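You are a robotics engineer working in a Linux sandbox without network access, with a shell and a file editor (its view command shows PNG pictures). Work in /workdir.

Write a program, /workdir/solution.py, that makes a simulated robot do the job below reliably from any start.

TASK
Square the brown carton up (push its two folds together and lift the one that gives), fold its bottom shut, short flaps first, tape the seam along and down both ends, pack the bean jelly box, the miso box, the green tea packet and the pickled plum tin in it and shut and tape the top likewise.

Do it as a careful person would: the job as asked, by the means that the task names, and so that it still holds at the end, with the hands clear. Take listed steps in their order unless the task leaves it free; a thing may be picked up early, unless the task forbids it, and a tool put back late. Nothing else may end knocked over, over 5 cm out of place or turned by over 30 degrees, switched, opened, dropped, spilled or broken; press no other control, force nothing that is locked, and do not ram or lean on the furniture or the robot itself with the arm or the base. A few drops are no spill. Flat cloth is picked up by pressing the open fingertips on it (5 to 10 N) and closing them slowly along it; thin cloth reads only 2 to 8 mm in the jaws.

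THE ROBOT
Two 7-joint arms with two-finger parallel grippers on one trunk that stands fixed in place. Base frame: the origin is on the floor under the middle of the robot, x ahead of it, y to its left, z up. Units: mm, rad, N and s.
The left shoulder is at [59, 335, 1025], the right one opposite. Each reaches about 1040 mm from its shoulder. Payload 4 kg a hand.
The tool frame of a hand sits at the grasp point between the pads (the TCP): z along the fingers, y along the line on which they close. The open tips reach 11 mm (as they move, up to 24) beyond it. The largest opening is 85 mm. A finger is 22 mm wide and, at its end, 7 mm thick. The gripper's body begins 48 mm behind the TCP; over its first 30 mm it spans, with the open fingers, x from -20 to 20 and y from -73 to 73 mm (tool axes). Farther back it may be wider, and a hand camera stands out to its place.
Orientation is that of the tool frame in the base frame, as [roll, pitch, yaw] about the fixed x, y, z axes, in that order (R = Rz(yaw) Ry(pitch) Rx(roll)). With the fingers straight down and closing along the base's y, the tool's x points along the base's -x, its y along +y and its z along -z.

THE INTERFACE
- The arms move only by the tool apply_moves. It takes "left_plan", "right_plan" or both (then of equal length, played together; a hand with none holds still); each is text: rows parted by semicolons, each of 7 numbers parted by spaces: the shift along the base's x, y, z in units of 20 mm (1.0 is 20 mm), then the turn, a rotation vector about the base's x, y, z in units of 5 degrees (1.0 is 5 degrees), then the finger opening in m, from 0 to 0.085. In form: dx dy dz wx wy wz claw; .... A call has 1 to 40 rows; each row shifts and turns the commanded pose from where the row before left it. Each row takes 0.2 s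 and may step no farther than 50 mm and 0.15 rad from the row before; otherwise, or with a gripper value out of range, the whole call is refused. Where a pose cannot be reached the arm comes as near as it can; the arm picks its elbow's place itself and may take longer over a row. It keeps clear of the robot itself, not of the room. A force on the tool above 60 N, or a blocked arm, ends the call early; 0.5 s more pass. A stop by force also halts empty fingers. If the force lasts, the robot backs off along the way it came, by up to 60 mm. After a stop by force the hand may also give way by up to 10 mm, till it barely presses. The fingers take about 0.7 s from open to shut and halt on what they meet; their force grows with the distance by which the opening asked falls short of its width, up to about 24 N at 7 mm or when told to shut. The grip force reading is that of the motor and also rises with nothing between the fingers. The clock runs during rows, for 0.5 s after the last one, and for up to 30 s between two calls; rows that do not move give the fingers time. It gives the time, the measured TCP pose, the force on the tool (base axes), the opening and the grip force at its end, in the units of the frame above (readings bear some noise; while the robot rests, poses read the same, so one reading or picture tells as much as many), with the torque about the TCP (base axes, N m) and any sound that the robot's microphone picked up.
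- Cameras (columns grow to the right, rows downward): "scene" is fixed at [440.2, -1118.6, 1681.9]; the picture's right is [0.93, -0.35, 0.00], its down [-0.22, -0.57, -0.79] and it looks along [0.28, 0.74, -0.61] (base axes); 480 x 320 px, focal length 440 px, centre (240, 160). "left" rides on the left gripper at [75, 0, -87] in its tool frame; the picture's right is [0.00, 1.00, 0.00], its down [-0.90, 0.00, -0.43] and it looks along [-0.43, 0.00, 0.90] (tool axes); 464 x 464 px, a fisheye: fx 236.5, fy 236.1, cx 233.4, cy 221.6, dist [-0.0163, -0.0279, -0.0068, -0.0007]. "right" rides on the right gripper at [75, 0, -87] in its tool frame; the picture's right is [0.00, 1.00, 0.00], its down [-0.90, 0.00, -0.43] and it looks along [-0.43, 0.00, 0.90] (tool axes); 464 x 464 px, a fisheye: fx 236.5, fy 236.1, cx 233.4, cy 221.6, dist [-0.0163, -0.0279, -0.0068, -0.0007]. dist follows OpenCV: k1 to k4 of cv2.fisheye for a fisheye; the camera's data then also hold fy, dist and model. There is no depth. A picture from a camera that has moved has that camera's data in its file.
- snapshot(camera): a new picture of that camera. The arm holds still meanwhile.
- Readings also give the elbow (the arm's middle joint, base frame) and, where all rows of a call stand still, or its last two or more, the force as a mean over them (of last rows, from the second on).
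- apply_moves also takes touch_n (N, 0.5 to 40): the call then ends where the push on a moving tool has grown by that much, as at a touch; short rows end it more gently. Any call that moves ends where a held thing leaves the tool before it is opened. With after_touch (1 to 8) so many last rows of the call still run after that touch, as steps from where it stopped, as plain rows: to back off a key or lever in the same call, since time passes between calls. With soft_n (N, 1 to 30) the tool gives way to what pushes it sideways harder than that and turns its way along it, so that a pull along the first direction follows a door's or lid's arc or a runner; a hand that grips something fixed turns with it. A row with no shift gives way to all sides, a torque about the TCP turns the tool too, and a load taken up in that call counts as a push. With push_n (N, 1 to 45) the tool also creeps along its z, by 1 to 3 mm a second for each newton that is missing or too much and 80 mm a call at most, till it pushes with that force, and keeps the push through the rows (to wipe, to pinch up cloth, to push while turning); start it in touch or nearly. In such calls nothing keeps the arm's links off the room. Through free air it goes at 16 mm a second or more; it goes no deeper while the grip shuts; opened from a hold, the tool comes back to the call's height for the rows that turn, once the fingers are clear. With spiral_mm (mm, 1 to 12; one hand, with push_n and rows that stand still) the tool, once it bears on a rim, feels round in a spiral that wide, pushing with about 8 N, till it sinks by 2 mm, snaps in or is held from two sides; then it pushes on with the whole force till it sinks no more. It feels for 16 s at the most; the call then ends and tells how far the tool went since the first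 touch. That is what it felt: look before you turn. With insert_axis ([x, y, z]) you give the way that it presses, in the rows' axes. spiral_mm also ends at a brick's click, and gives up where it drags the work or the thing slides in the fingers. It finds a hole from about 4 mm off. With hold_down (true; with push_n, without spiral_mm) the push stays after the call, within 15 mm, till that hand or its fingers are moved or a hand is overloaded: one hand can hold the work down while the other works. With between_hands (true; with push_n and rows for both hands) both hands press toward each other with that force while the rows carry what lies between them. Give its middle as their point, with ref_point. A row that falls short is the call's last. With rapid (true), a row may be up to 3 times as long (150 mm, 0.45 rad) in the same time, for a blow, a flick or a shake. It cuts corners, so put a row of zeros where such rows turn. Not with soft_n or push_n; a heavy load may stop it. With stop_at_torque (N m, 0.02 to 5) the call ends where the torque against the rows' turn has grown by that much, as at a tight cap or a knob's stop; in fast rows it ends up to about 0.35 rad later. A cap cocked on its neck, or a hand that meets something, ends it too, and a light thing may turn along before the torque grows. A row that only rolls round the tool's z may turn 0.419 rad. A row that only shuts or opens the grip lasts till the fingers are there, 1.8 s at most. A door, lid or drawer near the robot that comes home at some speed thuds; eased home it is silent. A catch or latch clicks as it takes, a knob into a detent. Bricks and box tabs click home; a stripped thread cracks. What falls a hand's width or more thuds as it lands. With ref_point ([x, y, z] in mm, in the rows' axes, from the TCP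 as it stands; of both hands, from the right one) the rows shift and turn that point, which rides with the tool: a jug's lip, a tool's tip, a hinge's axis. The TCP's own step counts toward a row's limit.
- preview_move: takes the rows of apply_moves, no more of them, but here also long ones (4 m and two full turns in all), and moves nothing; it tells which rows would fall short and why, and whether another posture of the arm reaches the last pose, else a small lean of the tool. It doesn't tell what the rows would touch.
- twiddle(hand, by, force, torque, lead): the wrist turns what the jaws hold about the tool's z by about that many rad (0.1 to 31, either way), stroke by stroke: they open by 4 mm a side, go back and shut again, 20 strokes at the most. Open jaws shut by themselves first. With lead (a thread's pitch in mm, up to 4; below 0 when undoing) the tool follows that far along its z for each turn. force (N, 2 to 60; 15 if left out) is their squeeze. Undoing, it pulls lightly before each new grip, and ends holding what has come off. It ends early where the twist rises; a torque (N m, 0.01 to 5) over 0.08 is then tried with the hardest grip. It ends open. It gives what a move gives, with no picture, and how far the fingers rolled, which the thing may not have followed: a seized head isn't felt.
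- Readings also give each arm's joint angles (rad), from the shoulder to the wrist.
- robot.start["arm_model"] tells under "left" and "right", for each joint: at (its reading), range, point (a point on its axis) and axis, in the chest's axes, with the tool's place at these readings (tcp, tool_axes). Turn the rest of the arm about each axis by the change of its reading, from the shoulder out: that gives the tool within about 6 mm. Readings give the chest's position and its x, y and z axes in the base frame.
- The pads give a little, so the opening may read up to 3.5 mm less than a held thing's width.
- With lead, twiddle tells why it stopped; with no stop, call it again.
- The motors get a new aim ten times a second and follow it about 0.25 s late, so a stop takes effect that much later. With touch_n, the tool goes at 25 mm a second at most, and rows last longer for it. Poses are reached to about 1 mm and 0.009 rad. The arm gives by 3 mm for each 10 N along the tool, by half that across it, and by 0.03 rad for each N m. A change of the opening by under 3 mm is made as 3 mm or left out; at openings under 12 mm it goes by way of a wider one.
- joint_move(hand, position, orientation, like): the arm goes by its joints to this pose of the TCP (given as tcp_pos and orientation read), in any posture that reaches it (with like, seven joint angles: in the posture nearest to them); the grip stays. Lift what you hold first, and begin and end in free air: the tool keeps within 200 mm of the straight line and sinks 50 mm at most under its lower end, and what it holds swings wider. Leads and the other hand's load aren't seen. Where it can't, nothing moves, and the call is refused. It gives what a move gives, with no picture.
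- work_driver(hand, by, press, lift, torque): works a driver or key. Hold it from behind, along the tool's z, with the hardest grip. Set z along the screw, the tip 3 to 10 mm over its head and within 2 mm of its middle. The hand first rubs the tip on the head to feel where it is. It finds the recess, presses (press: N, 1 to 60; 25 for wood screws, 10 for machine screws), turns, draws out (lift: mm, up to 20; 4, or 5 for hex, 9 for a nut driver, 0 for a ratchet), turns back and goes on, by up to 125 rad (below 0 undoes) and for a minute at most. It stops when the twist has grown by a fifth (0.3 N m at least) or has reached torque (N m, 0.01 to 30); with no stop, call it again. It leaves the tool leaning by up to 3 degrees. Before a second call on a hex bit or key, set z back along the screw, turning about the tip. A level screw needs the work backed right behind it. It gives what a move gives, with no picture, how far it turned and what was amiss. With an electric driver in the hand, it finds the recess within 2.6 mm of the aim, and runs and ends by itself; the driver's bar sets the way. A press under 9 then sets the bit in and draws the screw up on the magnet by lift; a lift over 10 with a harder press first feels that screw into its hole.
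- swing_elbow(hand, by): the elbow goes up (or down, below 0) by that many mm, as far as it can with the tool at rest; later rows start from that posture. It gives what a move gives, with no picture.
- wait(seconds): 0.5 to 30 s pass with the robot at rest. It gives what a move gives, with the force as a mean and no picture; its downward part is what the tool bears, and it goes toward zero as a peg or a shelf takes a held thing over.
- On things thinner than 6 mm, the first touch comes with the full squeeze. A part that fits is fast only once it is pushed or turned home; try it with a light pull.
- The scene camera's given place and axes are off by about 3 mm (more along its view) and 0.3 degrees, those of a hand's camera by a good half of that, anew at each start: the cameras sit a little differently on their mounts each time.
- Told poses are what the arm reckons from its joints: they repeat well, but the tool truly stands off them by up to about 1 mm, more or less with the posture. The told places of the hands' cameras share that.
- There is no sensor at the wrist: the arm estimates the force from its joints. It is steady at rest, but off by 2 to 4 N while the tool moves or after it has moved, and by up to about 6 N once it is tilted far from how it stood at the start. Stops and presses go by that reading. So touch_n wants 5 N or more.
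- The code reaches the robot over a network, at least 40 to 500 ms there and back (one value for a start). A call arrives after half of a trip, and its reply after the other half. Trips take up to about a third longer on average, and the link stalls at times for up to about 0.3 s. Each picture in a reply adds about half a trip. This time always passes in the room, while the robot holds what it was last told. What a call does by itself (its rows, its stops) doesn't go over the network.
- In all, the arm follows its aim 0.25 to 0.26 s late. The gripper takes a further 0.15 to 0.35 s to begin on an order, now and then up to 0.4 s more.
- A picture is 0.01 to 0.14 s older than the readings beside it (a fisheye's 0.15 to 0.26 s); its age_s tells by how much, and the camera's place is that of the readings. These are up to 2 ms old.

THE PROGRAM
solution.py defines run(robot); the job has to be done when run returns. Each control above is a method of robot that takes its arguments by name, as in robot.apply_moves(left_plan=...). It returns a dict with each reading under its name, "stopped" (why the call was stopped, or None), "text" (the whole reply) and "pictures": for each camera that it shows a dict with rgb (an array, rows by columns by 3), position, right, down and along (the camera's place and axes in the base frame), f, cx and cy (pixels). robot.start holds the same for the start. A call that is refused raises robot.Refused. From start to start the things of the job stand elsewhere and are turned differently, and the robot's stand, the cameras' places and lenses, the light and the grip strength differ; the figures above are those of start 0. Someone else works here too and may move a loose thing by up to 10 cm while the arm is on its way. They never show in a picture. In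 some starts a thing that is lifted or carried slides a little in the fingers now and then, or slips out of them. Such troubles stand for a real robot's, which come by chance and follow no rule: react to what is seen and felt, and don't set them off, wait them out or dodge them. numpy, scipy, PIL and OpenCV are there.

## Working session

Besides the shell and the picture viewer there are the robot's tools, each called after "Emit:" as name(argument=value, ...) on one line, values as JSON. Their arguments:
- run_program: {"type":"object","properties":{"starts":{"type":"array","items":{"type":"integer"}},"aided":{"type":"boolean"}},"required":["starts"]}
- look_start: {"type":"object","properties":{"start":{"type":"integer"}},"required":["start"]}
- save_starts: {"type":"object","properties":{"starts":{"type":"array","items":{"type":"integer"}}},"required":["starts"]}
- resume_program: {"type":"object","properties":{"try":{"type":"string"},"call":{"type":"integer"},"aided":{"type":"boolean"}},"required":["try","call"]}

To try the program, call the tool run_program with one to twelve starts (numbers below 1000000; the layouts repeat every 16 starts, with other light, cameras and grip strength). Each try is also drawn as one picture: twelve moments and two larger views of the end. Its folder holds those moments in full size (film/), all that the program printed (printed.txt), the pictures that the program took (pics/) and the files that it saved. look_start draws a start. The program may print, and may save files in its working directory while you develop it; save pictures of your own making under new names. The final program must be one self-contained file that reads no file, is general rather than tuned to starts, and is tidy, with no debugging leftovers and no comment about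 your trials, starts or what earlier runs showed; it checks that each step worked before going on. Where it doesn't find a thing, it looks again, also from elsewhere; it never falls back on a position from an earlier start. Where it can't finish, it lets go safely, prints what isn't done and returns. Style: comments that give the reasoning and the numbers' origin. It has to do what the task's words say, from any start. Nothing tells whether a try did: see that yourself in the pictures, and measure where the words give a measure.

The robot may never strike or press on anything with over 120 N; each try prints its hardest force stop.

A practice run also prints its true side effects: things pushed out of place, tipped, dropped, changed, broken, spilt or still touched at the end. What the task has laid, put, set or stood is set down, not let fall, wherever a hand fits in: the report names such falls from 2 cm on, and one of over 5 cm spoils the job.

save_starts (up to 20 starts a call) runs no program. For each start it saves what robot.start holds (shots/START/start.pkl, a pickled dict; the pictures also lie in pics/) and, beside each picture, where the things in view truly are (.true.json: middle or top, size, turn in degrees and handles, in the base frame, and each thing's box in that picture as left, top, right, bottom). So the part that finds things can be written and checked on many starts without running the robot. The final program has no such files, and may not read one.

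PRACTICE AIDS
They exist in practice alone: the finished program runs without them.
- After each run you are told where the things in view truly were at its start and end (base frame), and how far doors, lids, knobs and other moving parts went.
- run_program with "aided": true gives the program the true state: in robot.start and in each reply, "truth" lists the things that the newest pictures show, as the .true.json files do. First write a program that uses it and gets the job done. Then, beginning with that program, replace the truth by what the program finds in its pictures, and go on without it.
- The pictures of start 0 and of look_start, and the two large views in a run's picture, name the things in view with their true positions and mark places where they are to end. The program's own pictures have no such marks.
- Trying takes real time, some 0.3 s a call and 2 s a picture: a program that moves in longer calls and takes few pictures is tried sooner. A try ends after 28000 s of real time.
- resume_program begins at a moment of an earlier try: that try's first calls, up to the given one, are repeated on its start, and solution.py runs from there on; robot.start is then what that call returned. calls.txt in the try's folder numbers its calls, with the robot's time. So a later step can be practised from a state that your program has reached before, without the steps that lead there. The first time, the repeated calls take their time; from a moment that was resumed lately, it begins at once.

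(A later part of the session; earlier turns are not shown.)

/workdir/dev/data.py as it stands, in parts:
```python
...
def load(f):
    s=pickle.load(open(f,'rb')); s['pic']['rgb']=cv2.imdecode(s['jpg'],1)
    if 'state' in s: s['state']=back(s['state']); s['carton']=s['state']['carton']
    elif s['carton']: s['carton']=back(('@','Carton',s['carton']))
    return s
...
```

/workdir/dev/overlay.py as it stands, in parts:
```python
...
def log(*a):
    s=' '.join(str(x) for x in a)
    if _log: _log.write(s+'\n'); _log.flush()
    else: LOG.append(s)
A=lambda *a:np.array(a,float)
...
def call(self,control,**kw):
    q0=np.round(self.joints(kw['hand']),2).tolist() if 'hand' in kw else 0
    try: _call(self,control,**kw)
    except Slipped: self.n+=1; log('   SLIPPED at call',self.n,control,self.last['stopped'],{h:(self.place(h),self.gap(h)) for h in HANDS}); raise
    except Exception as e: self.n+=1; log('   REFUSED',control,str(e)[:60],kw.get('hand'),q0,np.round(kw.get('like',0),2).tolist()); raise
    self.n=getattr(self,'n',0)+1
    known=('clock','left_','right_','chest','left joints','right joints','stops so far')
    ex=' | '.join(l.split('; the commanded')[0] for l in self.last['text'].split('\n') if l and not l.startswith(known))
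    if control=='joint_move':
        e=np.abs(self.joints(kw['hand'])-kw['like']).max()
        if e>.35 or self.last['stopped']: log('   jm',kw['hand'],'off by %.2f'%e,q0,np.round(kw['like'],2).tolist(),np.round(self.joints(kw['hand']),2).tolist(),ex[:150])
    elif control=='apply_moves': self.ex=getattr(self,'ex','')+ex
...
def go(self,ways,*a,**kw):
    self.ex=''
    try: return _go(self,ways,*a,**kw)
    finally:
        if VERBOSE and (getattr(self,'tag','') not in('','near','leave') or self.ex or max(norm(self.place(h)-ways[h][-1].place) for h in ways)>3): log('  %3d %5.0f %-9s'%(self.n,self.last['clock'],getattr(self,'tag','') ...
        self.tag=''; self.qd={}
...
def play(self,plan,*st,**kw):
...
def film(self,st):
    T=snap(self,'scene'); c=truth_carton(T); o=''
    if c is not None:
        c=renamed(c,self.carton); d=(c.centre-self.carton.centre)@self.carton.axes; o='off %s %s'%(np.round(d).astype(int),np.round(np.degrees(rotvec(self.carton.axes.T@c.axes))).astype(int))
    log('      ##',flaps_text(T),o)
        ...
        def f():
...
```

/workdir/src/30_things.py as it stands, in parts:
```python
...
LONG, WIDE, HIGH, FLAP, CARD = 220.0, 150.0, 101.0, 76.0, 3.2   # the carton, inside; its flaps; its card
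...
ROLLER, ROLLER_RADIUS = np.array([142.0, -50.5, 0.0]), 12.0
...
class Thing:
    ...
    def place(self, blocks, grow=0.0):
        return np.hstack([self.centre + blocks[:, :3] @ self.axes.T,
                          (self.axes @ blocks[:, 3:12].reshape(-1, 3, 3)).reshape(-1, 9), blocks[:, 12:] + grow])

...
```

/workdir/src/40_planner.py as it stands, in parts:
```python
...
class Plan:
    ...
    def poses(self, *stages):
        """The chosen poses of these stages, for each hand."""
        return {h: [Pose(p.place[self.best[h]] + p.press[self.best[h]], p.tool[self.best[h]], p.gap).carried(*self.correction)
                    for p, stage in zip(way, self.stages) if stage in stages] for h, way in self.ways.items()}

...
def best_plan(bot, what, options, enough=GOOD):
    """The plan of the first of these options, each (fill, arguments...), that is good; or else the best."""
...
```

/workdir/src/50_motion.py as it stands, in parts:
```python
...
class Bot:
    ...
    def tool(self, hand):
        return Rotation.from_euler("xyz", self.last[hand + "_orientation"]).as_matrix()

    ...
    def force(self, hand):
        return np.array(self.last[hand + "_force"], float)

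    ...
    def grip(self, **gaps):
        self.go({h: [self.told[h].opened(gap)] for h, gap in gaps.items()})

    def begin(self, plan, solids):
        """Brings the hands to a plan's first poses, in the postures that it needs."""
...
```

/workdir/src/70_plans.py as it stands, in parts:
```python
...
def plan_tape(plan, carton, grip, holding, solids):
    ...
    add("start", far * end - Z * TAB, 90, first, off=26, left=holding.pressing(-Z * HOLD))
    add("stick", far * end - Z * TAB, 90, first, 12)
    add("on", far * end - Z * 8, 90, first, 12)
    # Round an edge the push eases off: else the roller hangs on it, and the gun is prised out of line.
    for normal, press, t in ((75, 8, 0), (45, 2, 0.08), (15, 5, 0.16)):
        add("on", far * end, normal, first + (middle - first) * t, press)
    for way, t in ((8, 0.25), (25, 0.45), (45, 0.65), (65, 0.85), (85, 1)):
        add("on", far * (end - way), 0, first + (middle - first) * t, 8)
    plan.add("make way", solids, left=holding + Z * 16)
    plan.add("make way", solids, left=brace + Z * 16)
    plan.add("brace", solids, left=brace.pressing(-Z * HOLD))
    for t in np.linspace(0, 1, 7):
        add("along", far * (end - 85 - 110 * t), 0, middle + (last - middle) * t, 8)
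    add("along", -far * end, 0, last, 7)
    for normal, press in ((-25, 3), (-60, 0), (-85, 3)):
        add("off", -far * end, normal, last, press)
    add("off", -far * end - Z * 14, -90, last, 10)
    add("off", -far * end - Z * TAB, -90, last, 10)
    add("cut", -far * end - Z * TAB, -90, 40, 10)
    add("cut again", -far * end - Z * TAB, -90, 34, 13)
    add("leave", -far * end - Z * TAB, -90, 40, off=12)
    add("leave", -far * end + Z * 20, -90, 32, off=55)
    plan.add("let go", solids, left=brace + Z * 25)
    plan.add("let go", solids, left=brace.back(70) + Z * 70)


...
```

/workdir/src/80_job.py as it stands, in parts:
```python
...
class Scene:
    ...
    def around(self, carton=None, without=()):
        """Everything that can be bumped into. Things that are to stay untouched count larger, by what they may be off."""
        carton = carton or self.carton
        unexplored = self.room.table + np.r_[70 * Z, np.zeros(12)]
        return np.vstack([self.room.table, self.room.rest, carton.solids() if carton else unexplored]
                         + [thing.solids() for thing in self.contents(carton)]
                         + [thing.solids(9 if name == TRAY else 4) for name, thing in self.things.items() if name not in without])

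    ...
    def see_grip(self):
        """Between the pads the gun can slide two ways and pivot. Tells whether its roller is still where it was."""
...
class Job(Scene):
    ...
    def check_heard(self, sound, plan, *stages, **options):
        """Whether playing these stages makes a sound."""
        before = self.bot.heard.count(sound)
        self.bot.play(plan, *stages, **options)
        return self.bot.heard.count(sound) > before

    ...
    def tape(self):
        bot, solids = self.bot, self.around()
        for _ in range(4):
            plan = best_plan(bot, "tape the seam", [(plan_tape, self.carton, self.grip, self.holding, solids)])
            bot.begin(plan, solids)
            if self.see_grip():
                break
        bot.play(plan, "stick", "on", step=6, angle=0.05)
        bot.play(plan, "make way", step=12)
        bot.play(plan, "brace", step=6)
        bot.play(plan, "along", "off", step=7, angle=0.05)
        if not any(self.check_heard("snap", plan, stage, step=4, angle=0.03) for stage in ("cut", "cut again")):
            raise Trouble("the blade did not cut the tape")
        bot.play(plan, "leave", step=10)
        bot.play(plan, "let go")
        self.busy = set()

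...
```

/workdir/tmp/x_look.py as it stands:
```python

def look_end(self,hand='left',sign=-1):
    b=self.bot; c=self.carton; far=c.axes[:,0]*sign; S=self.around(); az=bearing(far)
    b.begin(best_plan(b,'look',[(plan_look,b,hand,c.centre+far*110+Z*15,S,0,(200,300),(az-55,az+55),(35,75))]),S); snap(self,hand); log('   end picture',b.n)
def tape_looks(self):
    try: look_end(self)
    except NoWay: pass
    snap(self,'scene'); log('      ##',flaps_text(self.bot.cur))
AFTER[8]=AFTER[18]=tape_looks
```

View /workdir/runs/055_start101/film.png

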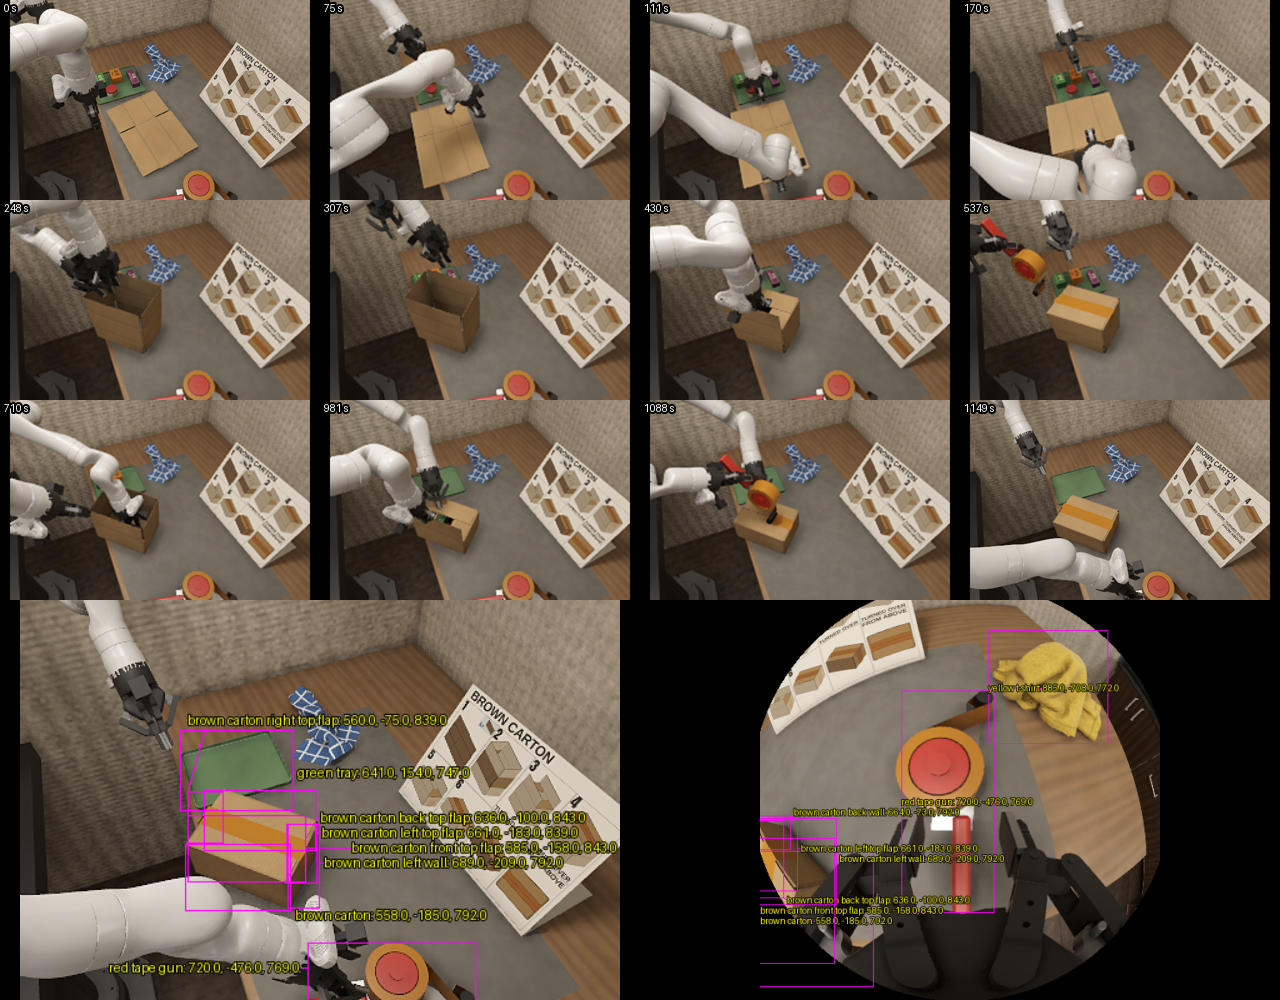

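```bash
cd /workdir; cat dev/multi.py; grep -h "end picture" runs/055_start1*/log.txt; grep -E "FAILED|!!|SLIPPED|AGAIN|REFUSED|PLAN FAIL|jm " runs/055_start102/log.txt runs/055_start110/log.txt | cut -c1-220; sed -n '/== 4 put/,/== 5/p' runs/055_start101/log.txt | cut -c1-330 | head -24
```

```text
import sys,glob,pickle,cv2,numpy as np
# dev/multi.py RUN_START:n,n RUN_START:n ... [scale] [cols]
a=[x for x in sys.argv[1:] if ':' in x]; o=[float(x) for x in sys.argv[1:] if ':' not in x]+[None,None]; sc=o[0] or 1; cols=int(o[1] or 4); ims=[]
for x in a:
    r,ns=x.split(':'); rr=r.split('_'); d=glob.glob('/workdir/runs/%03d_*%s'%(int(rr[0]),'start'+rr[1] if rr[1:] else ''))[0]
    for n in ns.split(','):
        s=pickle.load(open(d+'/shot%03d.pkl'%int(n),'rb')); im=cv2.resize(cv2.imdecode(s['jpg'],1)[...,::-1],None,fx=sc,fy=sc,interpolation=cv2.INTER_AREA if sc<1 else cv2.INTER_CUBIC).copy(); cv2.putText(im,'%s:%s%s'%(r,n,s['cam'][0]),(3,14),0,.5,(0,255,255)); ims.append(im)
h=max(i.shape[0] for i in ims); w=max(i.shape[1] for i in ims); ims=[np.pad(i,((0,h-i.shape[0]),(0,w-i.shape[1]),(0,0))) for i in ims]; cols=min(cols,len(ims)); ims+=[ims[0]*0]*(-len(ims)%cols)
cv2.imwrite('/workdir/tmp/m.png',np.vstack([np.hstack(ims[k:k+cols]) for k in range(0,len(ims),cols)]))
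   end picture 196
   end picture 400
   end picture 184
   end picture 400
   end picture 175
   end picture 382
runs/055_start102/log.txt:   REFUSED joint_move it found no way there; nothing moved left [0.06, 0.8, -1.17, 2.03, 1.71, 0.42, -1.86] [0.18, 0.66, -1.03, 1.69, 1.62, 0.55, -1.32]
runs/055_start102/log.txt:   REFUSED joint_move it found no way there; nothing moved right [0.1, 0.52, -0.3, 1.08, 0.13, 1.57, -1.16] [0.1, 0.54, -0.29, 1.09, 0.1, 1.57, -1.13]
runs/055_start102/log.txt:   REFUSED joint_move it found no way there; nothing moved right [0.64, 0.25, -0.62, 2.27, -1.75, -0.99, -1.9] [0.12, 0.53, -0.33, 2.19, -1.32, -1.75, -2.26]
runs/055_start110/log.txt:   REFUSED joint_move it found no way there; nothing moved left [0.19, 0.54, -0.61, 1.54, 0.8, 0.82, -1.77] [0.3, 0.61, -0.86, 1.7, 1.69, 0.51, -1.49]
runs/055_start110/log.txt:   SLIPPED at call 241 apply_moves stopped in row 4 (left hand): the held thing left the tool; the commanded pose is now the measured one {'left': (array([659.6, 185.8, 826.9]), 41.7), 'right': 
runs/055_start110/log.txt:FAILED 12 pack the miso box call 241 Slipped('it slipped out of the fingers') 
runs/055_start110/log.txt:== 12 pack the miso box  call 241  t=645 AGAIN
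== 4 put it in place  call 54  t=195
 plan move the carton =1.00 1.00 1s ['r az122 ln5']
   64   222 drag+set  R e[0 0 0] F[ 0 -1  1] g4 
 plan move the carton =1.00 -0.84>0.88>1.00 5s ['l az134 ln54', 'r az134 ln25']
   REFUSED joint_move it found no way there; nothing moved left [0.14, 0.44, -0.66, 1.64, 0.98, 0.58, -1.78] [0.32, 0.51, -0.7, 1.75, 1.67, 0.31, -1.5]
   73   244           L e[8 7 2] F[6 9 0] g28 
   REFUSED joint_move it found no way there; nothing moved left [0.35, 0.49, -0.63, 1.75, 1.66, 0.26, -1.52] [0.33, 0.52, -0.7, 1.75, 1.68, 0.32, -1.5]
   75   246           L e[5 5 3] F[4 8 3] g26 
   REFUSED joint_move it found no way there; nothing moved right [0.14, 0.47, -0.35, 1.2, 0.26, 1.45, 1.89] [0.25, 0.56, -0.33, 1.06, 0.36, 1.5, 1.82]
   77   248           R e[-4 -8  2] F[-18 -22   4] g26 
   jm right off by 0.46 [0.19, 0.49, -0.35, 1.17, 0.33, 1.39, 1.9] [0.66, 0.75, -0.08, 0.54, 0.58, 1.72, 1.66] [0.47, 0.51, -0.18, 1.0, 0.55, 1.52, 1.8] stopped (left hand): the force on the tool passed its limit at 70 N (the readings are from after the stop) (hand on the other arm)
FAILED 4 put it in place call 78 Trouble('an arm was stopped on its way: stopped (left hand): the force on the tool passed its limit at 70 N (the readings are from after the stop) (hand on the other arm); the commanded pose is now th 
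PRINT As I went to put it in place: an arm was stopped on its way: stopped (left hand): the force on the tool passed its limit at 70 N (the readings are from after the stop) (hand on the other arm); the commanded pose is now the measured one.
   79   252           R e[ 2 15  3] F[22 11 -7] g26 
   80   256           L e[  49 -174 -100] F[1 2 0] g26 stopped in row 14 (right hand): the arm was blocked (hand on the other arm)
== 4 put it in place  call 80  t=256 AGAIN
 plan move the carton =1.00 -1.19>1.00 3s ['l az134 ln54', 'r az134 ln27']
   REFUSED joint_move it found no way there; nothing moved left [0.29, 0.51, -0.69, 1.69, 1.35, 0.42, -1.42] [0.24, 0.57, -0.75, 1.74, 1.4, 0.42, -1.43]
   83   262           L e[-3 -1  8] F[-3  3 12] g26 
   jm right off by 0.20 [0.26, 0.48, -0.28, 1.1, 0.35, 1.41, 1.96] [0.28, 0.38, -0.49, 0.88, 0.43, 1.57, 1.93] [0.25, 0.43, -0.41, 1.08, 0.51, 1.44, 1.91] stopped (left hand): the force on the tool passed its limit at 64 N (the readings are from after the stop) (hand on the other arm)
FAILED 4 put it in place call 86 Trouble('an arm was stopped on its way: stopped (left hand): the force on the tool passed its limit at 64 N (the readings are from after the stop) (hand on the other arm); the commanded pose is now th 
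PRINT As I went to put it in place: an arm was stopped on its way: stopped (left hand): the force on the tool passed its limit at 64 N (the readings are from after the stop) (hand on the other arm); the commanded pose is now the measured one.
   87   269           L e[ 0 -1  4] F[-4  1 -4] g26 
== 4 put it in place  call 87  t=269 AGAIN
```

```bash
cd /workdir; python3 dev/multi.py 55_101:196,400 55_102:184,400 55_110:175,382 1 3
```

```text
(no output)
```

View /workdir/tmp/m.png

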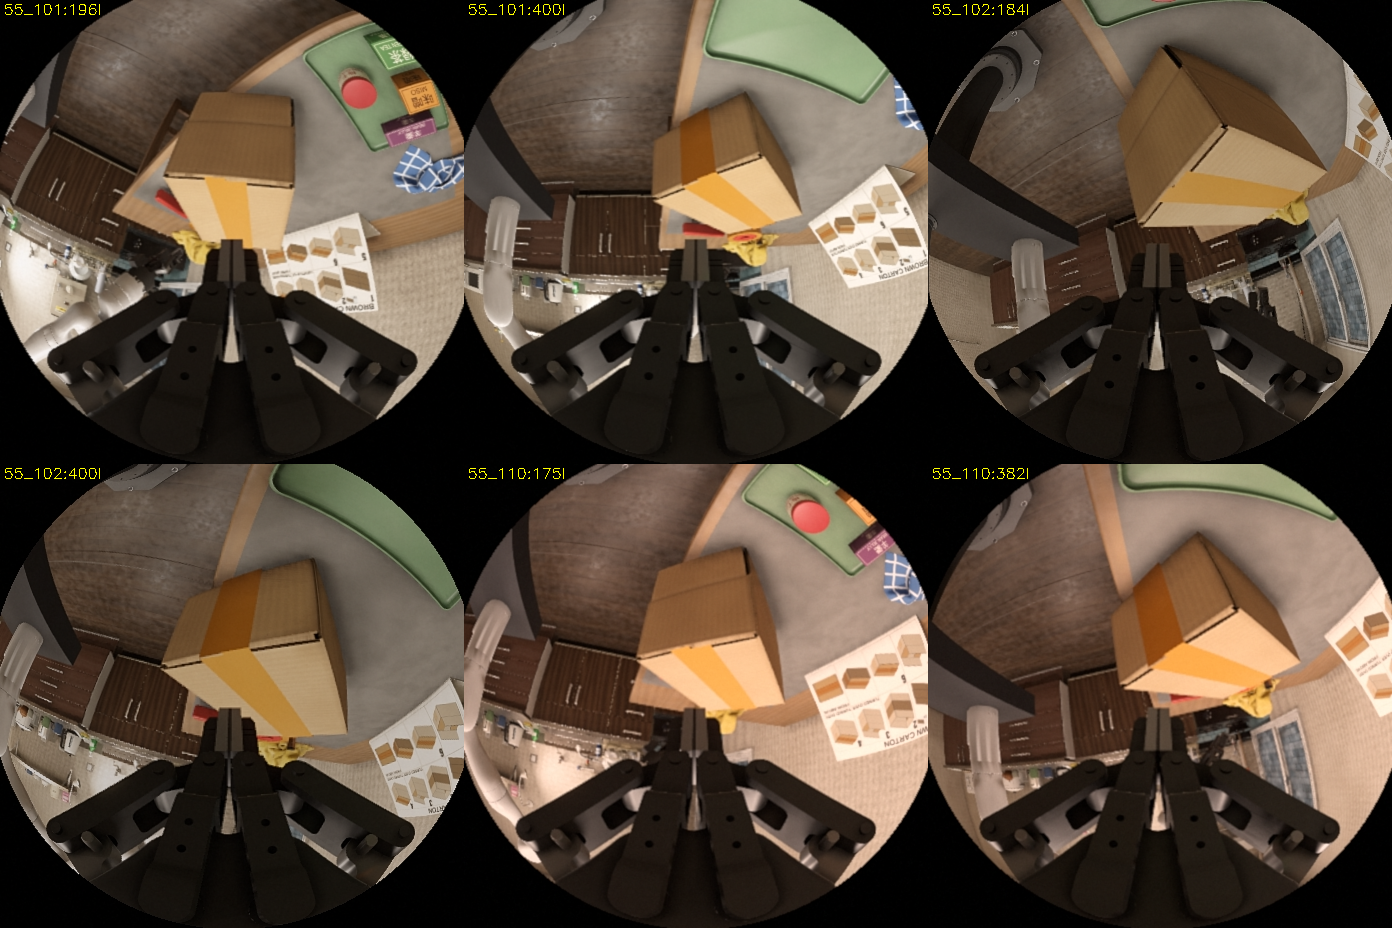

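```bash
cd /workdir; ls runs/055_start101/ | grep shot | tr '\n' ' ' | sed 's/shot//g; s/.pkl//g'; python3 dev/multi.py 55_101:182,189,205,206,212,213,223,224,230,231,234,235 0.75 4
```

```text
003 004 008 009 011 012 016 017 024 025 027 028 041 042 046 047 053 054 060 061 067 068 092 093 099 100 109 110 115 116 119 120 125 126 133 134 139 140 147 148 153 154 158 160 164 172 182 189 194 196 197 205 206 212 213 223 224 230 231 234 235 240 242 252 253 257 259 269 270 275 277 287 288 292 294 307 308 313 314 316 317 322 323 327 328 333 334 342 343 348 349 355 357 361 373 383 393 398 400 401 
```

View /workdir/tmp/m.png

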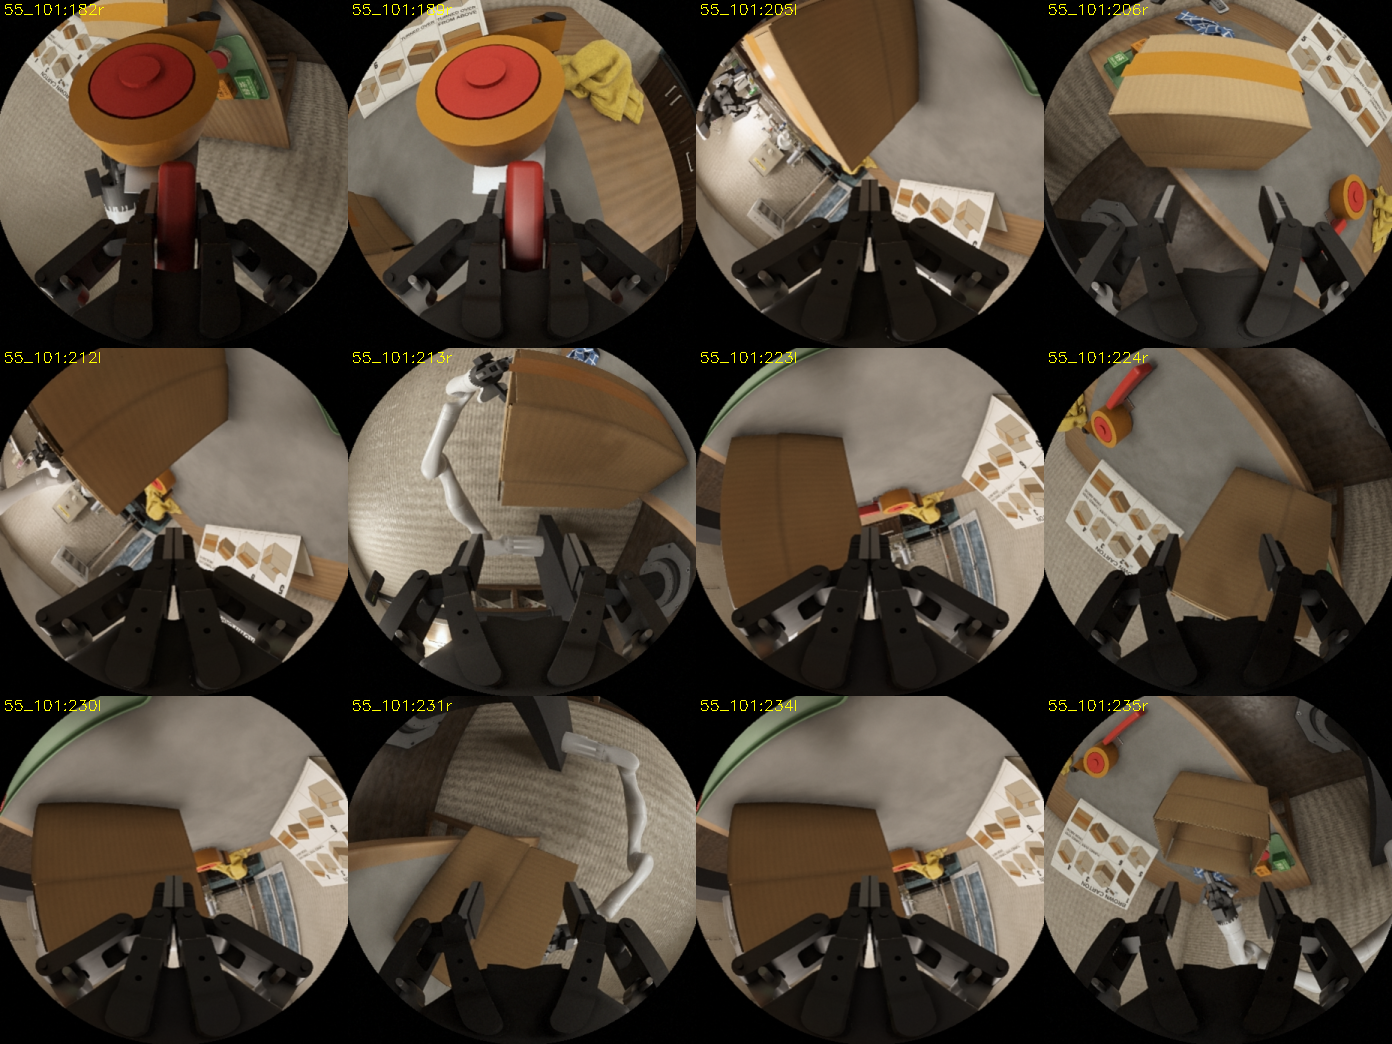

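```bash
cd /workdir; ls runs/055_start101/ runs/055_start101/film | grep -v shot | tr '\n' ' '; cat > tmp/z.py <<'E'
import pickle,cv2,numpy as np
def sh(r,n): s=pickle.load(open('runs/%s/shot%03d.pkl'%(r,n),'rb')); return cv2.imdecode(s['jpg'],1)[...,::-1]
ims=[cv2.resize(sh('055_start101',n)[y:y+h,x:x+h],(460,460),interpolation=cv2.INTER_CUBIC) for n,x,y,h in ((197,140,110,160),(401,140,110,160),(206,280,20,180),(224,150,130,300),(196,150,80,180),(400,170,80,180))]
cv2.imwrite('tmp/m.png',np.vstack([np.hstack(ims[:3]),np.hstack(ims[3:])]))
E
python3 tmp/z.py
```

```text
runs/055_start101/: calls.txt film film.png log.txt pics printed.txt solution.py state00.pkl state01.pkl state02.pkl state03.pkl state04.pkl state05.pkl state06.pkl state07.pkl state08.pkl state09.pkl state10.pkl state11.pkl state12.pkl state13.pkl state14.pkl state15.pkl state16.pkl state17.pkl state18.pkl state19.pkl state51.pkl state52.pkl state99.pkl  runs/055_start101/film: 00_0s.png 01_75s.png 02_111s.png 03_170s.png 04_248s.png 05_307s.png 06_430s.png 07_537s.png 08_710s.png 09_981s.png 10_1088s.png 11_1149s.png 
```

View /workdir/tmp/m.png

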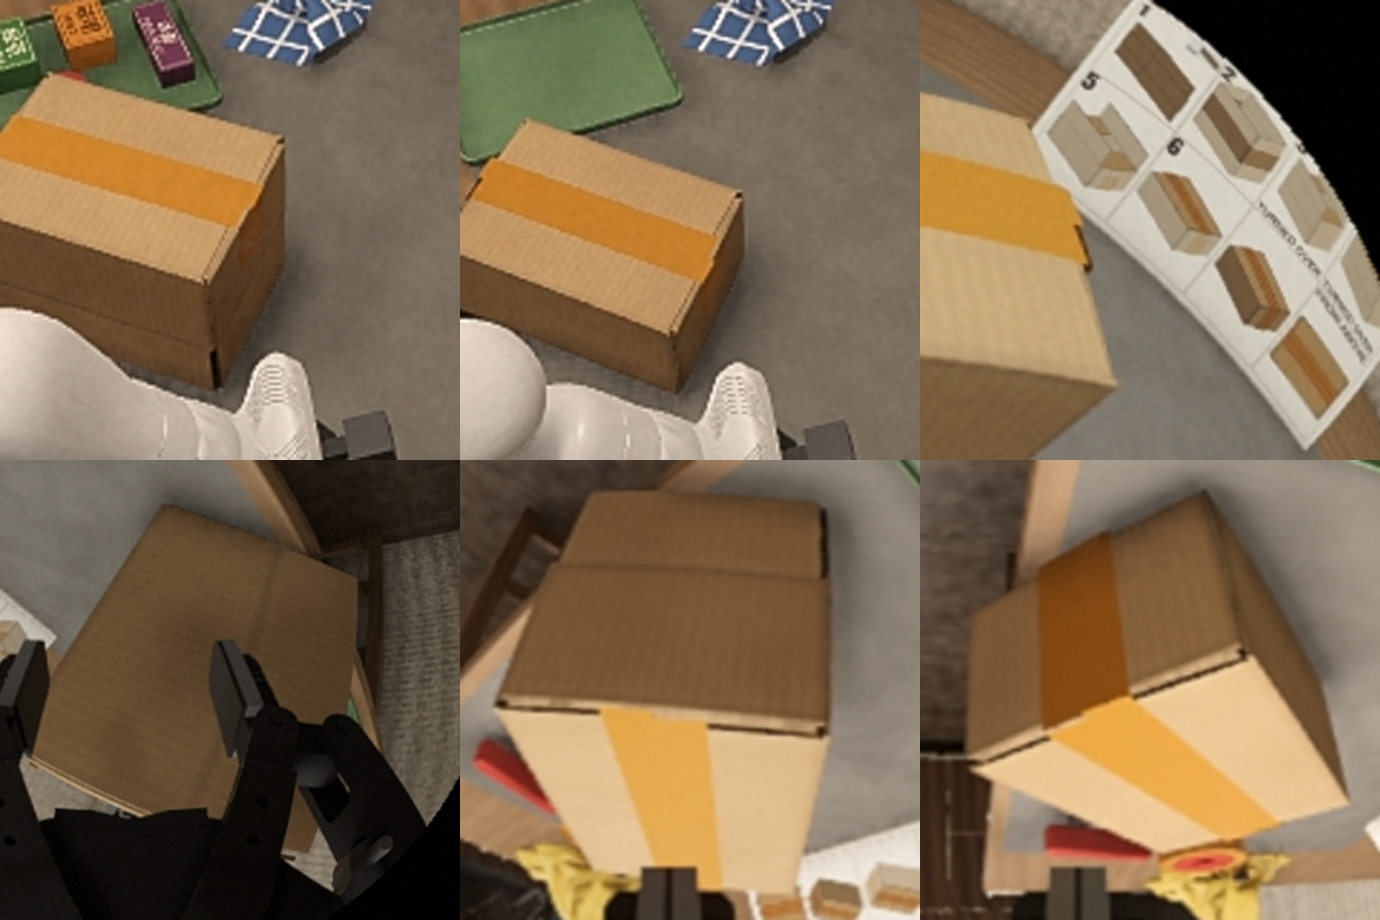

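```bash
cd /workdir; python3 dev/multi.py 55_101:252,253,269,270,287,288,307,308,313,314,316,322,327,328,333,334,342,348,349,373,383 0.5 6
```

```text
(no output)
```

View /workdir/tmp/m.png

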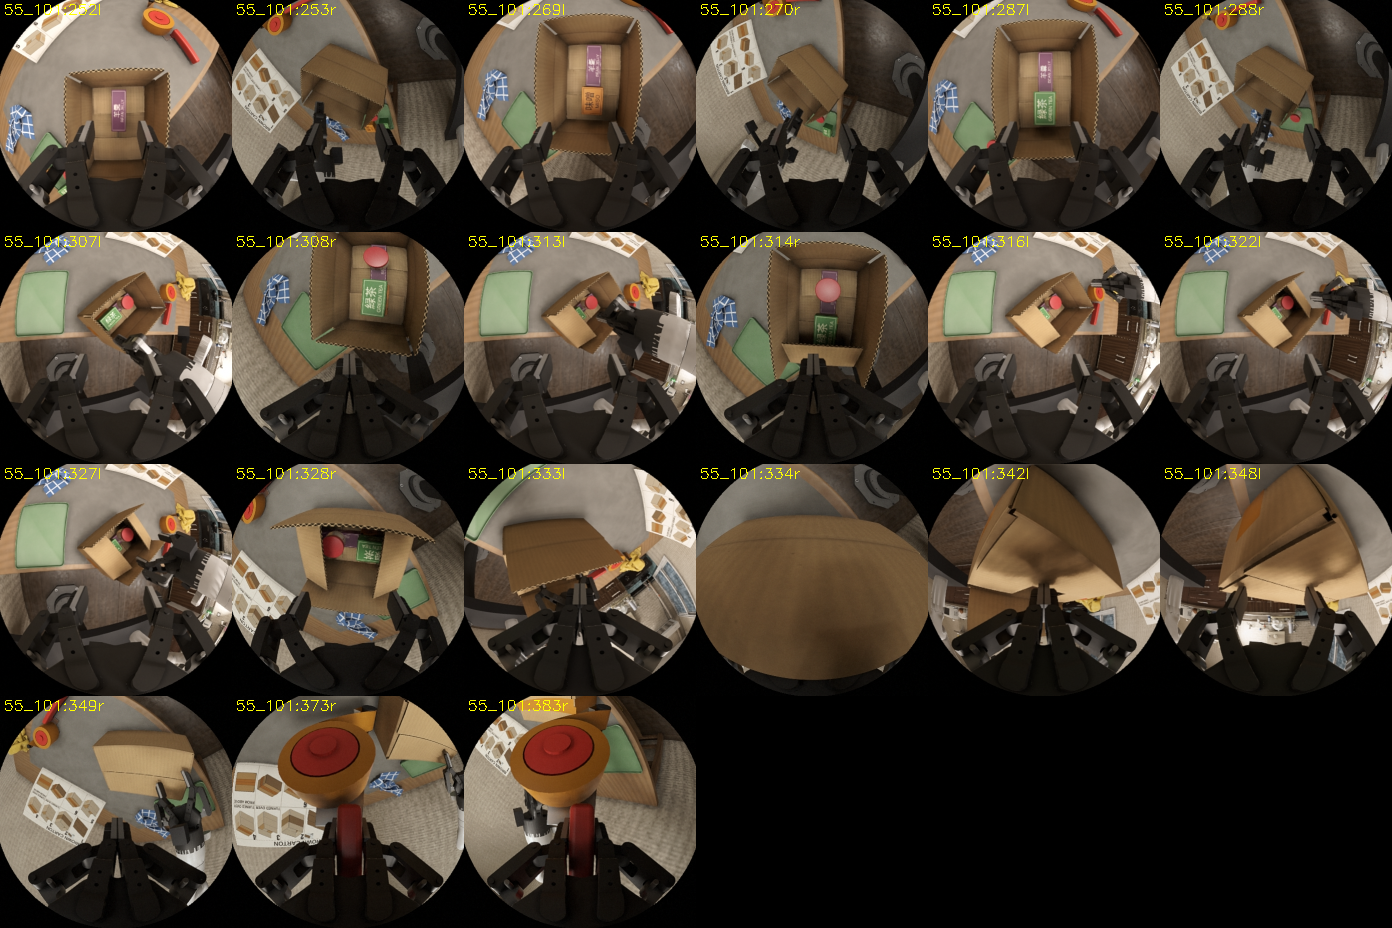

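```bash
cd /workdir; cat > tmp/z.py <<'E'
import pickle,cv2,numpy as np
def sh(r,n): s=pickle.load(open('runs/%s/shot%03d.pkl'%(r,n),'rb')); return cv2.imdecode(s['jpg'],1)[...,::-1]
br=lambda i:(255*(i/255.)**.7).astype('uint8')
ims=[br(cv2.resize(sh('055_start101',n)[y:y+h,x:x+h],(460,460),interpolation=cv2.INTER_CUBIC)) for n,x,y,h in ((348,90,20,240),(373,260,0,180),(383,110,0,160),(182,110,0,160),(172,260,0,180),(213,190,0,270))]
cv2.imwrite('tmp/m.png',np.vstack([np.hstack(ims[:3]),np.hstack(ims[3:])]))
E
python3 tmp/z.py; grep -E "along|cut|stick" runs/055_start1*/log.txt | cut -c1-200
```

```text
runs/055_start101/log.txt:  174   514 stick+on  R e[-1  0  4] F[-1 -1  5] g22 L e[ 1 -1 13] F[-4  1 17] g64 heard: rip, rip, rip, ripheard: rip, rip, rip
runs/055_start101/log.txt:  178   528 along+off R e[-2  2  1] F[-6  2 -3] g22 L e[ 1 -1 13] F[-5  2 17] g0 heard: rip, rip, rip, rip
runs/055_start101/log.txt:  179   532 cut       R e[-2  2  0] F[-5  3 -5] g22 L e[ 1 -1 13] F[-5  2 17] g0 heard: snap
runs/055_start101/log.txt:  375  1083 stick+on  R e[0 1 3] F[-2 -1  3] g22 L e[ 0  0 12] F[-2  3 15] g64 heard: rip, rip, rip, ripheard: rip, rip, rip
runs/055_start101/log.txt:  379  1098 along+off R e[-3  4  0] F[-6  3 -3] g22 L e[ 0  0 12] F[-6  4 16] g0 heard: rip, rip, rip, rip, ripheard: rip
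runs/055_start101/log.txt:  380  1102 cut       R e[-3  4 -1] F[-5  3 -4] g22 L e[ 0  0 12] F[-5  4 16] g0 heard: snap
runs/055_start102/log.txt:  158   453 stick+on  R e[-1  0  3] F[ 0 -4  2] g22 L e[ 2 -2 12] F[-1  2 24] g64 heard: rip, rip, rip | stopped in row 24 (left hand): the held thing left the toolheard: rip
runs/055_start102/log.txt:  162   469 along+off R e[-1  0 -1] F[-1  0 -4] g22 L e[ 1 -2 12] F[-4  6 26] g0 heard: rip, rip, rip, rip
runs/055_start102/log.txt:  163   472 cut       R e[-2  0  1] F[-2  1 -5] g22 L e[ 1 -2 12] F[-4  4 25] g0 heard: snap
runs/055_start102/log.txt:  375  1030 stick+on  R e[-1  0  6] F[ 1 -3  2] g22 L e[ 1  0 11] F[ 0  2 21] g63 heard: rip, rip, rip, ripheard: rip, rip, rip
runs/055_start102/log.txt:  379  1045 along+off R e[-4  3 -1] F[-2  2 -5] g22 L e[ 1  0 11] F[-1  1 18] g0 heard: rip, rip, rip, rip, ripheard: rip, snap, rip
runs/055_start102/log.txt:  380  1048 cut       R e[-4  3 -2] F[-2  3 -8] g22 L e[ 1  0 11] F[-1  0 18] g0 heard: snap
runs/055_start110/log.txt:      why: 0.62 r ease along21[-0.1  0.1 -0.7  2.1 -1.3 -0.3 -1.1] ; 0.67 apart along32 [ -7 -55 -63]-[81 -1 93]
runs/055_start110/log.txt:  150   421 stick+on  R e[-1  0  4] F[1 0 3] g22 L e[ 2 -1 13] F[-1  1 20] g63 heard: rip, rip, rip, ripheard: rip, rip, rip
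runs/055_start110/log.txt:  154   436 along+off R e[-3  2  0] F[-3  2 -5] g22 L e[ 1  0 12] F[-2  3 21] g0 heard: rip, rip, rip, rip
runs/055_start110/log.txt:  155   440 cut       R e[-2  1  1] F[-4  4 -6] g23 L e[ 1  0 12] F[-2  3 21] g0 heard: snap
runs/055_start110/log.txt:  359   977 stick+on  R e[0 2 4] F[0 0 3] g22 L e[ 2 -1 12] F[-2  3 20] g63 heard: rip, rip, rip, ripheard: rip, rip, rip
runs/055_start110/log.txt:  363   991 along+off R e[-2  4 -2] F[-5  4 -5] g22 L e[ 2 -1 11] F[-4  3 20] g0 heard: rip, rip, rip, rip, ripheard: snap, rip
runs/055_start110/log.txt:  364   995 cut       R e[-3  3 -2] F[-2  4 -6] g22 L e[ 2 -1 11] F[-4  3 20] g0 heard: snap
```

View /workdir/tmp/m.png

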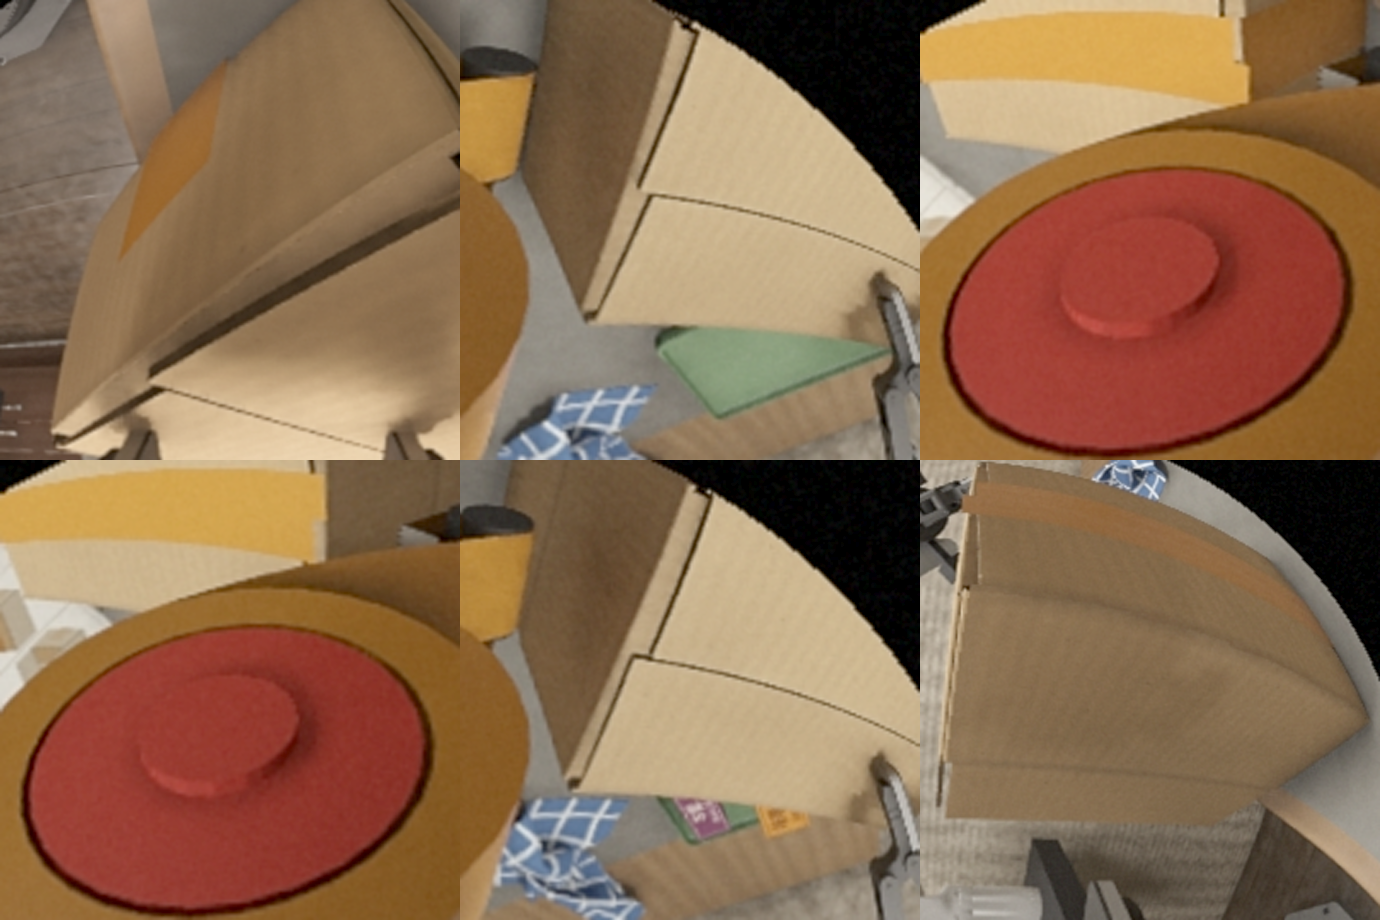

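```bash
cd /workdir; cat > tmp/x_tab.py <<'E'

exec(open_look) if False else None
def report(self,tag):
    b=self.bot; c=self.carton; far=c.axes[:,0]; top=c.centre+Z*(HIGH/2+CARD)
    def roller(place,tool):
        ax=tool@self.grip[1].T; p=place-ax@self.grip[0]+ax@ROLLER-top; return A(p@far+LONG/2+CARD,p[2],np.degrees(np.arctan2(ax[:,0]@far,-ax[2,0])))
    t=roller(b.told['right'].place,b.told['right'].tool); m=roller(b.place('right'),b.tool('right')); e=b.place('right')-b.told['right'].place; f=b.force('right')
    log('   ',tag,'told',t,'meas',m,'e',A(e@far,e[2]),'F',A(f@far,f[2]),'eL',(b.place('left')-b.told['left'].place)@c.axes,b.ex[:60])
def tape(self):
    global VERBOSE
    bot,solids=self.bot,self.around()
    plan=best_plan(bot,'tape the seam',[(plan_tape,self.carton,self.grip,self.holding,solids)]); bot.begin(plan,solids); self.see_grip()
    bot.play(plan,'stick',step=6,angle=.05); report(self,'stick')
    bot.play(plan,'on',step=6,angle=.05); report(self,'on'); bot.play(plan,'make way',step=12); bot.play(plan,'brace',step=6)
    bot.play(plan,'along',step=7,angle=.05); report(self,'along'); film(self,'x'); VERBOSE=False
    far=self.carton.axes[:,0]; way=plan.poses('off')['right']
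    for p in way[:4]: bot.go({'right':[p]},step=7); report(self,'edge')
    p=way[3]
    for k in range(1,13):
        bot.go({'right':[p-Z*4*k+far*(k-2)]},step=7); report(self,'down')
        if k in(4,8,12): film(self,'x')
    VERBOSE=True
    sh={'right':far*6-Z*14}
    for st in('cut','cut again'):
        r=self.check_heard('snap',plan,st,step=4,angle=.03,shift=sh); report(self,st)
        if r: break
    bot.play(plan,'leave',step=10); bot.play(plan,'let go'); self.busy=set(); film(self,'x'); self.see_grip()
    look_end(self)
Job.tape=tape
E
cat tmp/x_look.py >> tmp/x_tab.py; python3 dev/build.py --resume 55_101 7 --last 7 --extra tmp/x_tab.py
```

```text
055_start101 call 164
```

Emit:
resume_program(try="055_start101", call=164, aided=true)

```text
start 101: the simulator could not run this start; take another
```

```bash
cd /workdir; ls runs | tail -5; python3 dev/build.py --resume 55_102 7 --last 7 --extra tmp/x_tab.py; sed -n '150,170p' runs/055_start102/calls.txt | cut -c1-120
```

```text
053_start115
055_start101
055_start102
055_start110
056_start101
055_start102 call 145
150 433.0 s joint_move
151 435.1 s joint_move
152 435.3 s snapshot
153 438.9 s joint_move
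154 439.1 s snapshot
155 446.3 s apply_moves
156 453.3 s apply_moves
157 455.8 s apply_moves
158 457.6 s apply_moves
159 466.3 s apply_moves
160 468.6 s apply_moves
161 472.5 s apply_moves
162 475.6 s apply_moves
163 477.8 s apply_moves
164 478.0 s snapshot
165 481.4 s joint_move
166 485.4 s joint_move
167 488.5 s joint_move
168 491.8 s joint_move
169 496.1 s joint_move
170 499.5 s joint_move
```

```bash
cd /workdir; ls runs/056_start101; sed -i "s/except Exception as e: self.n+=1; log('   REFUSED'/except Exception as e: log('   REFUSED'/" dev/overlay.py; grep -E "^== [6789] " runs/055_start102/log.txt runs/055_start101/log.txt; sed -n '141,146p' runs/055_start102/calls.txt;  sed -n '156,160p' runs/055_start101/calls.txt; python3 dev/build.py --resume 55_102 7 --last 7 --extra tmp/x_tab.py
```

```text
log.txt
printed.txt
solution.py
runs/055_start102/log.txt:== 6 take the tape gun  call 135  t=386
runs/055_start102/log.txt:== 7 tape the bottom  call 145  t=410
runs/055_start102/log.txt:== 8 put the tape gun back  call 165  t=478
runs/055_start102/log.txt:== 9 turn the carton over  call 185  t=524
runs/055_start101/log.txt:== 6 take the tape gun  call 154  t=446
runs/055_start101/log.txt:== 7 tape the bottom  call 164  t=470
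runs/055_start101/log.txt:== 8 put the tape gun back  call 181  t=538
runs/055_start101/log.txt:== 9 turn the carton over  call 197  t=571
141 406.5 s apply_moves
142 410.4 s apply_moves
143 410.5 s snapshot
144 415.8 s joint_move
145 418.3 s joint_move
146 421.6 s joint_move
156 464.6 s apply_moves
157 466.7 s apply_moves
158 470.5 s apply_moves
159 470.7 s snapshot
160 482.5 s joint_move
055_start102 call 145
```

Emit:
resume_program(try="055_start102", call=143, aided=true)

```text
start 102: the program ran to its end; ended at 488 s after 43 calls; force stops 0; side effects: tape gun is still touched; picture: runs/057_start102/film.png
truly, at the start (base frame, mm): bean jelly box middle [728.0, 142.0, 758.0], turned -92.0 degrees; brown carton inside top [625.0, -87.0, 818.0], turned -100.0 degrees; miso box middle [651.0, 184.0, 764.0], turned -92.0 degrees; green tea packet middle [569.0, 187.0, 762.0], turned -92.0 degrees; pickled plum tin middle [604.0, 90.0, 765.0], turned -92.0 degrees; brown carton back bottom flap middle [555.0, -227.0, 751.0], turned to 0.0 degrees (shut 90.0, open 0.0); brown carton front bottom flap middle [581.0, -79.0, 742.0], turned to 0.0 degrees (shut 90.0, open 0.0); brown carton back wall middle [642.0, -243.0, 751.0], turned to 178.0 degrees (shut 90.0, open 0.0); brown carton left bottom flap middle [592.0, -46.0, 748.0], turned to 0.0 degrees (shut 90.0, open 0.0); green tray middle [646.0, 144.0, 747.0], turned -92.0 degrees; brown carton left wall middle [675.0, -61.0, 748.0], turned to 2.0 degrees (shut 90.0, open 0.0); brown carton back top flap middle [730.0, -258.0, 751.0], turned to 0.0 degrees (shut 90.0, open 0.0); brown carton front top flap middle [756.0, -111.0, 742.0], turned to 0.0 degrees (shut 90.0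, open 0.0); brown carton left top flap middle [759.0, -76.0, 748.0], turned to 0.0 degrees (shut 90.0, open 0.0); red tape gun middle [688.0, -453.0, 769.0], turned -4.0 degrees
truly, at the end (base frame, mm): brown carton middle [379.0, 311.0, 155.0], turned -91.0 degrees; bean jelly box middle [728.0, 142.0, 758.0], turned -92.0 degrees; brown carton inside top [424.0, 310.0, 79.0], turned -91.0 degrees; miso box middle [651.0, 184.0, 764.0], turned -92.0 degrees; green tea packet middle [569.0, 187.0, 762.0], turned -92.0 degrees; pickled plum tin middle [604.0, 90.0, 765.0], turned -92.0 degrees; red tape gun middle [418.0, -9.0, 1095.0], turned -99.0 degrees; green tray middle [646.0, 144.0, 747.0], turned -92.0 degrees
truly, parts that move: brown carton back bottom flap turns from 90 (shut) to 0 (open) degrees: 0 at the start, -2.4 to 0 on the way, -1.4 at the end; brown carton front bottom flap turns from 90 (shut) to 0 (open) degrees: 0 at the start, -0.3 to 0.3 on the way, 0.2 at the end; brown carton back wall turns from 90 (shut) to 0 (open) degrees: 178 at the start, 45 to 178 on the way, 93.2 at the end; brown carton left bottom flap turns from 90 (shut) to 0 (open) degrees: 0 at the start, 0 to 24.5 on the way, 11.7 at the end; brown carton left wall turns from 90 (shut) to 0 (open) degrees: 2 at the start, 2 to 135 on the way, 86.8 at the end; brown carton back top flap turns from 90 (shut) to 0 (open) degrees: 0 at the start, -0.2 to 2.2 on the way, -0.2 at the end; brown carton front top flap turns from 90 (shut) to 0 (open) degrees: 0 at the start, -0.7 to 1.3 on the way, 1.3 at the end; brown carton left top flap turns from 90 (shut) to 0 (open) degrees: 0 at the start, 0 to 0 on the way, -0 at the end
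```

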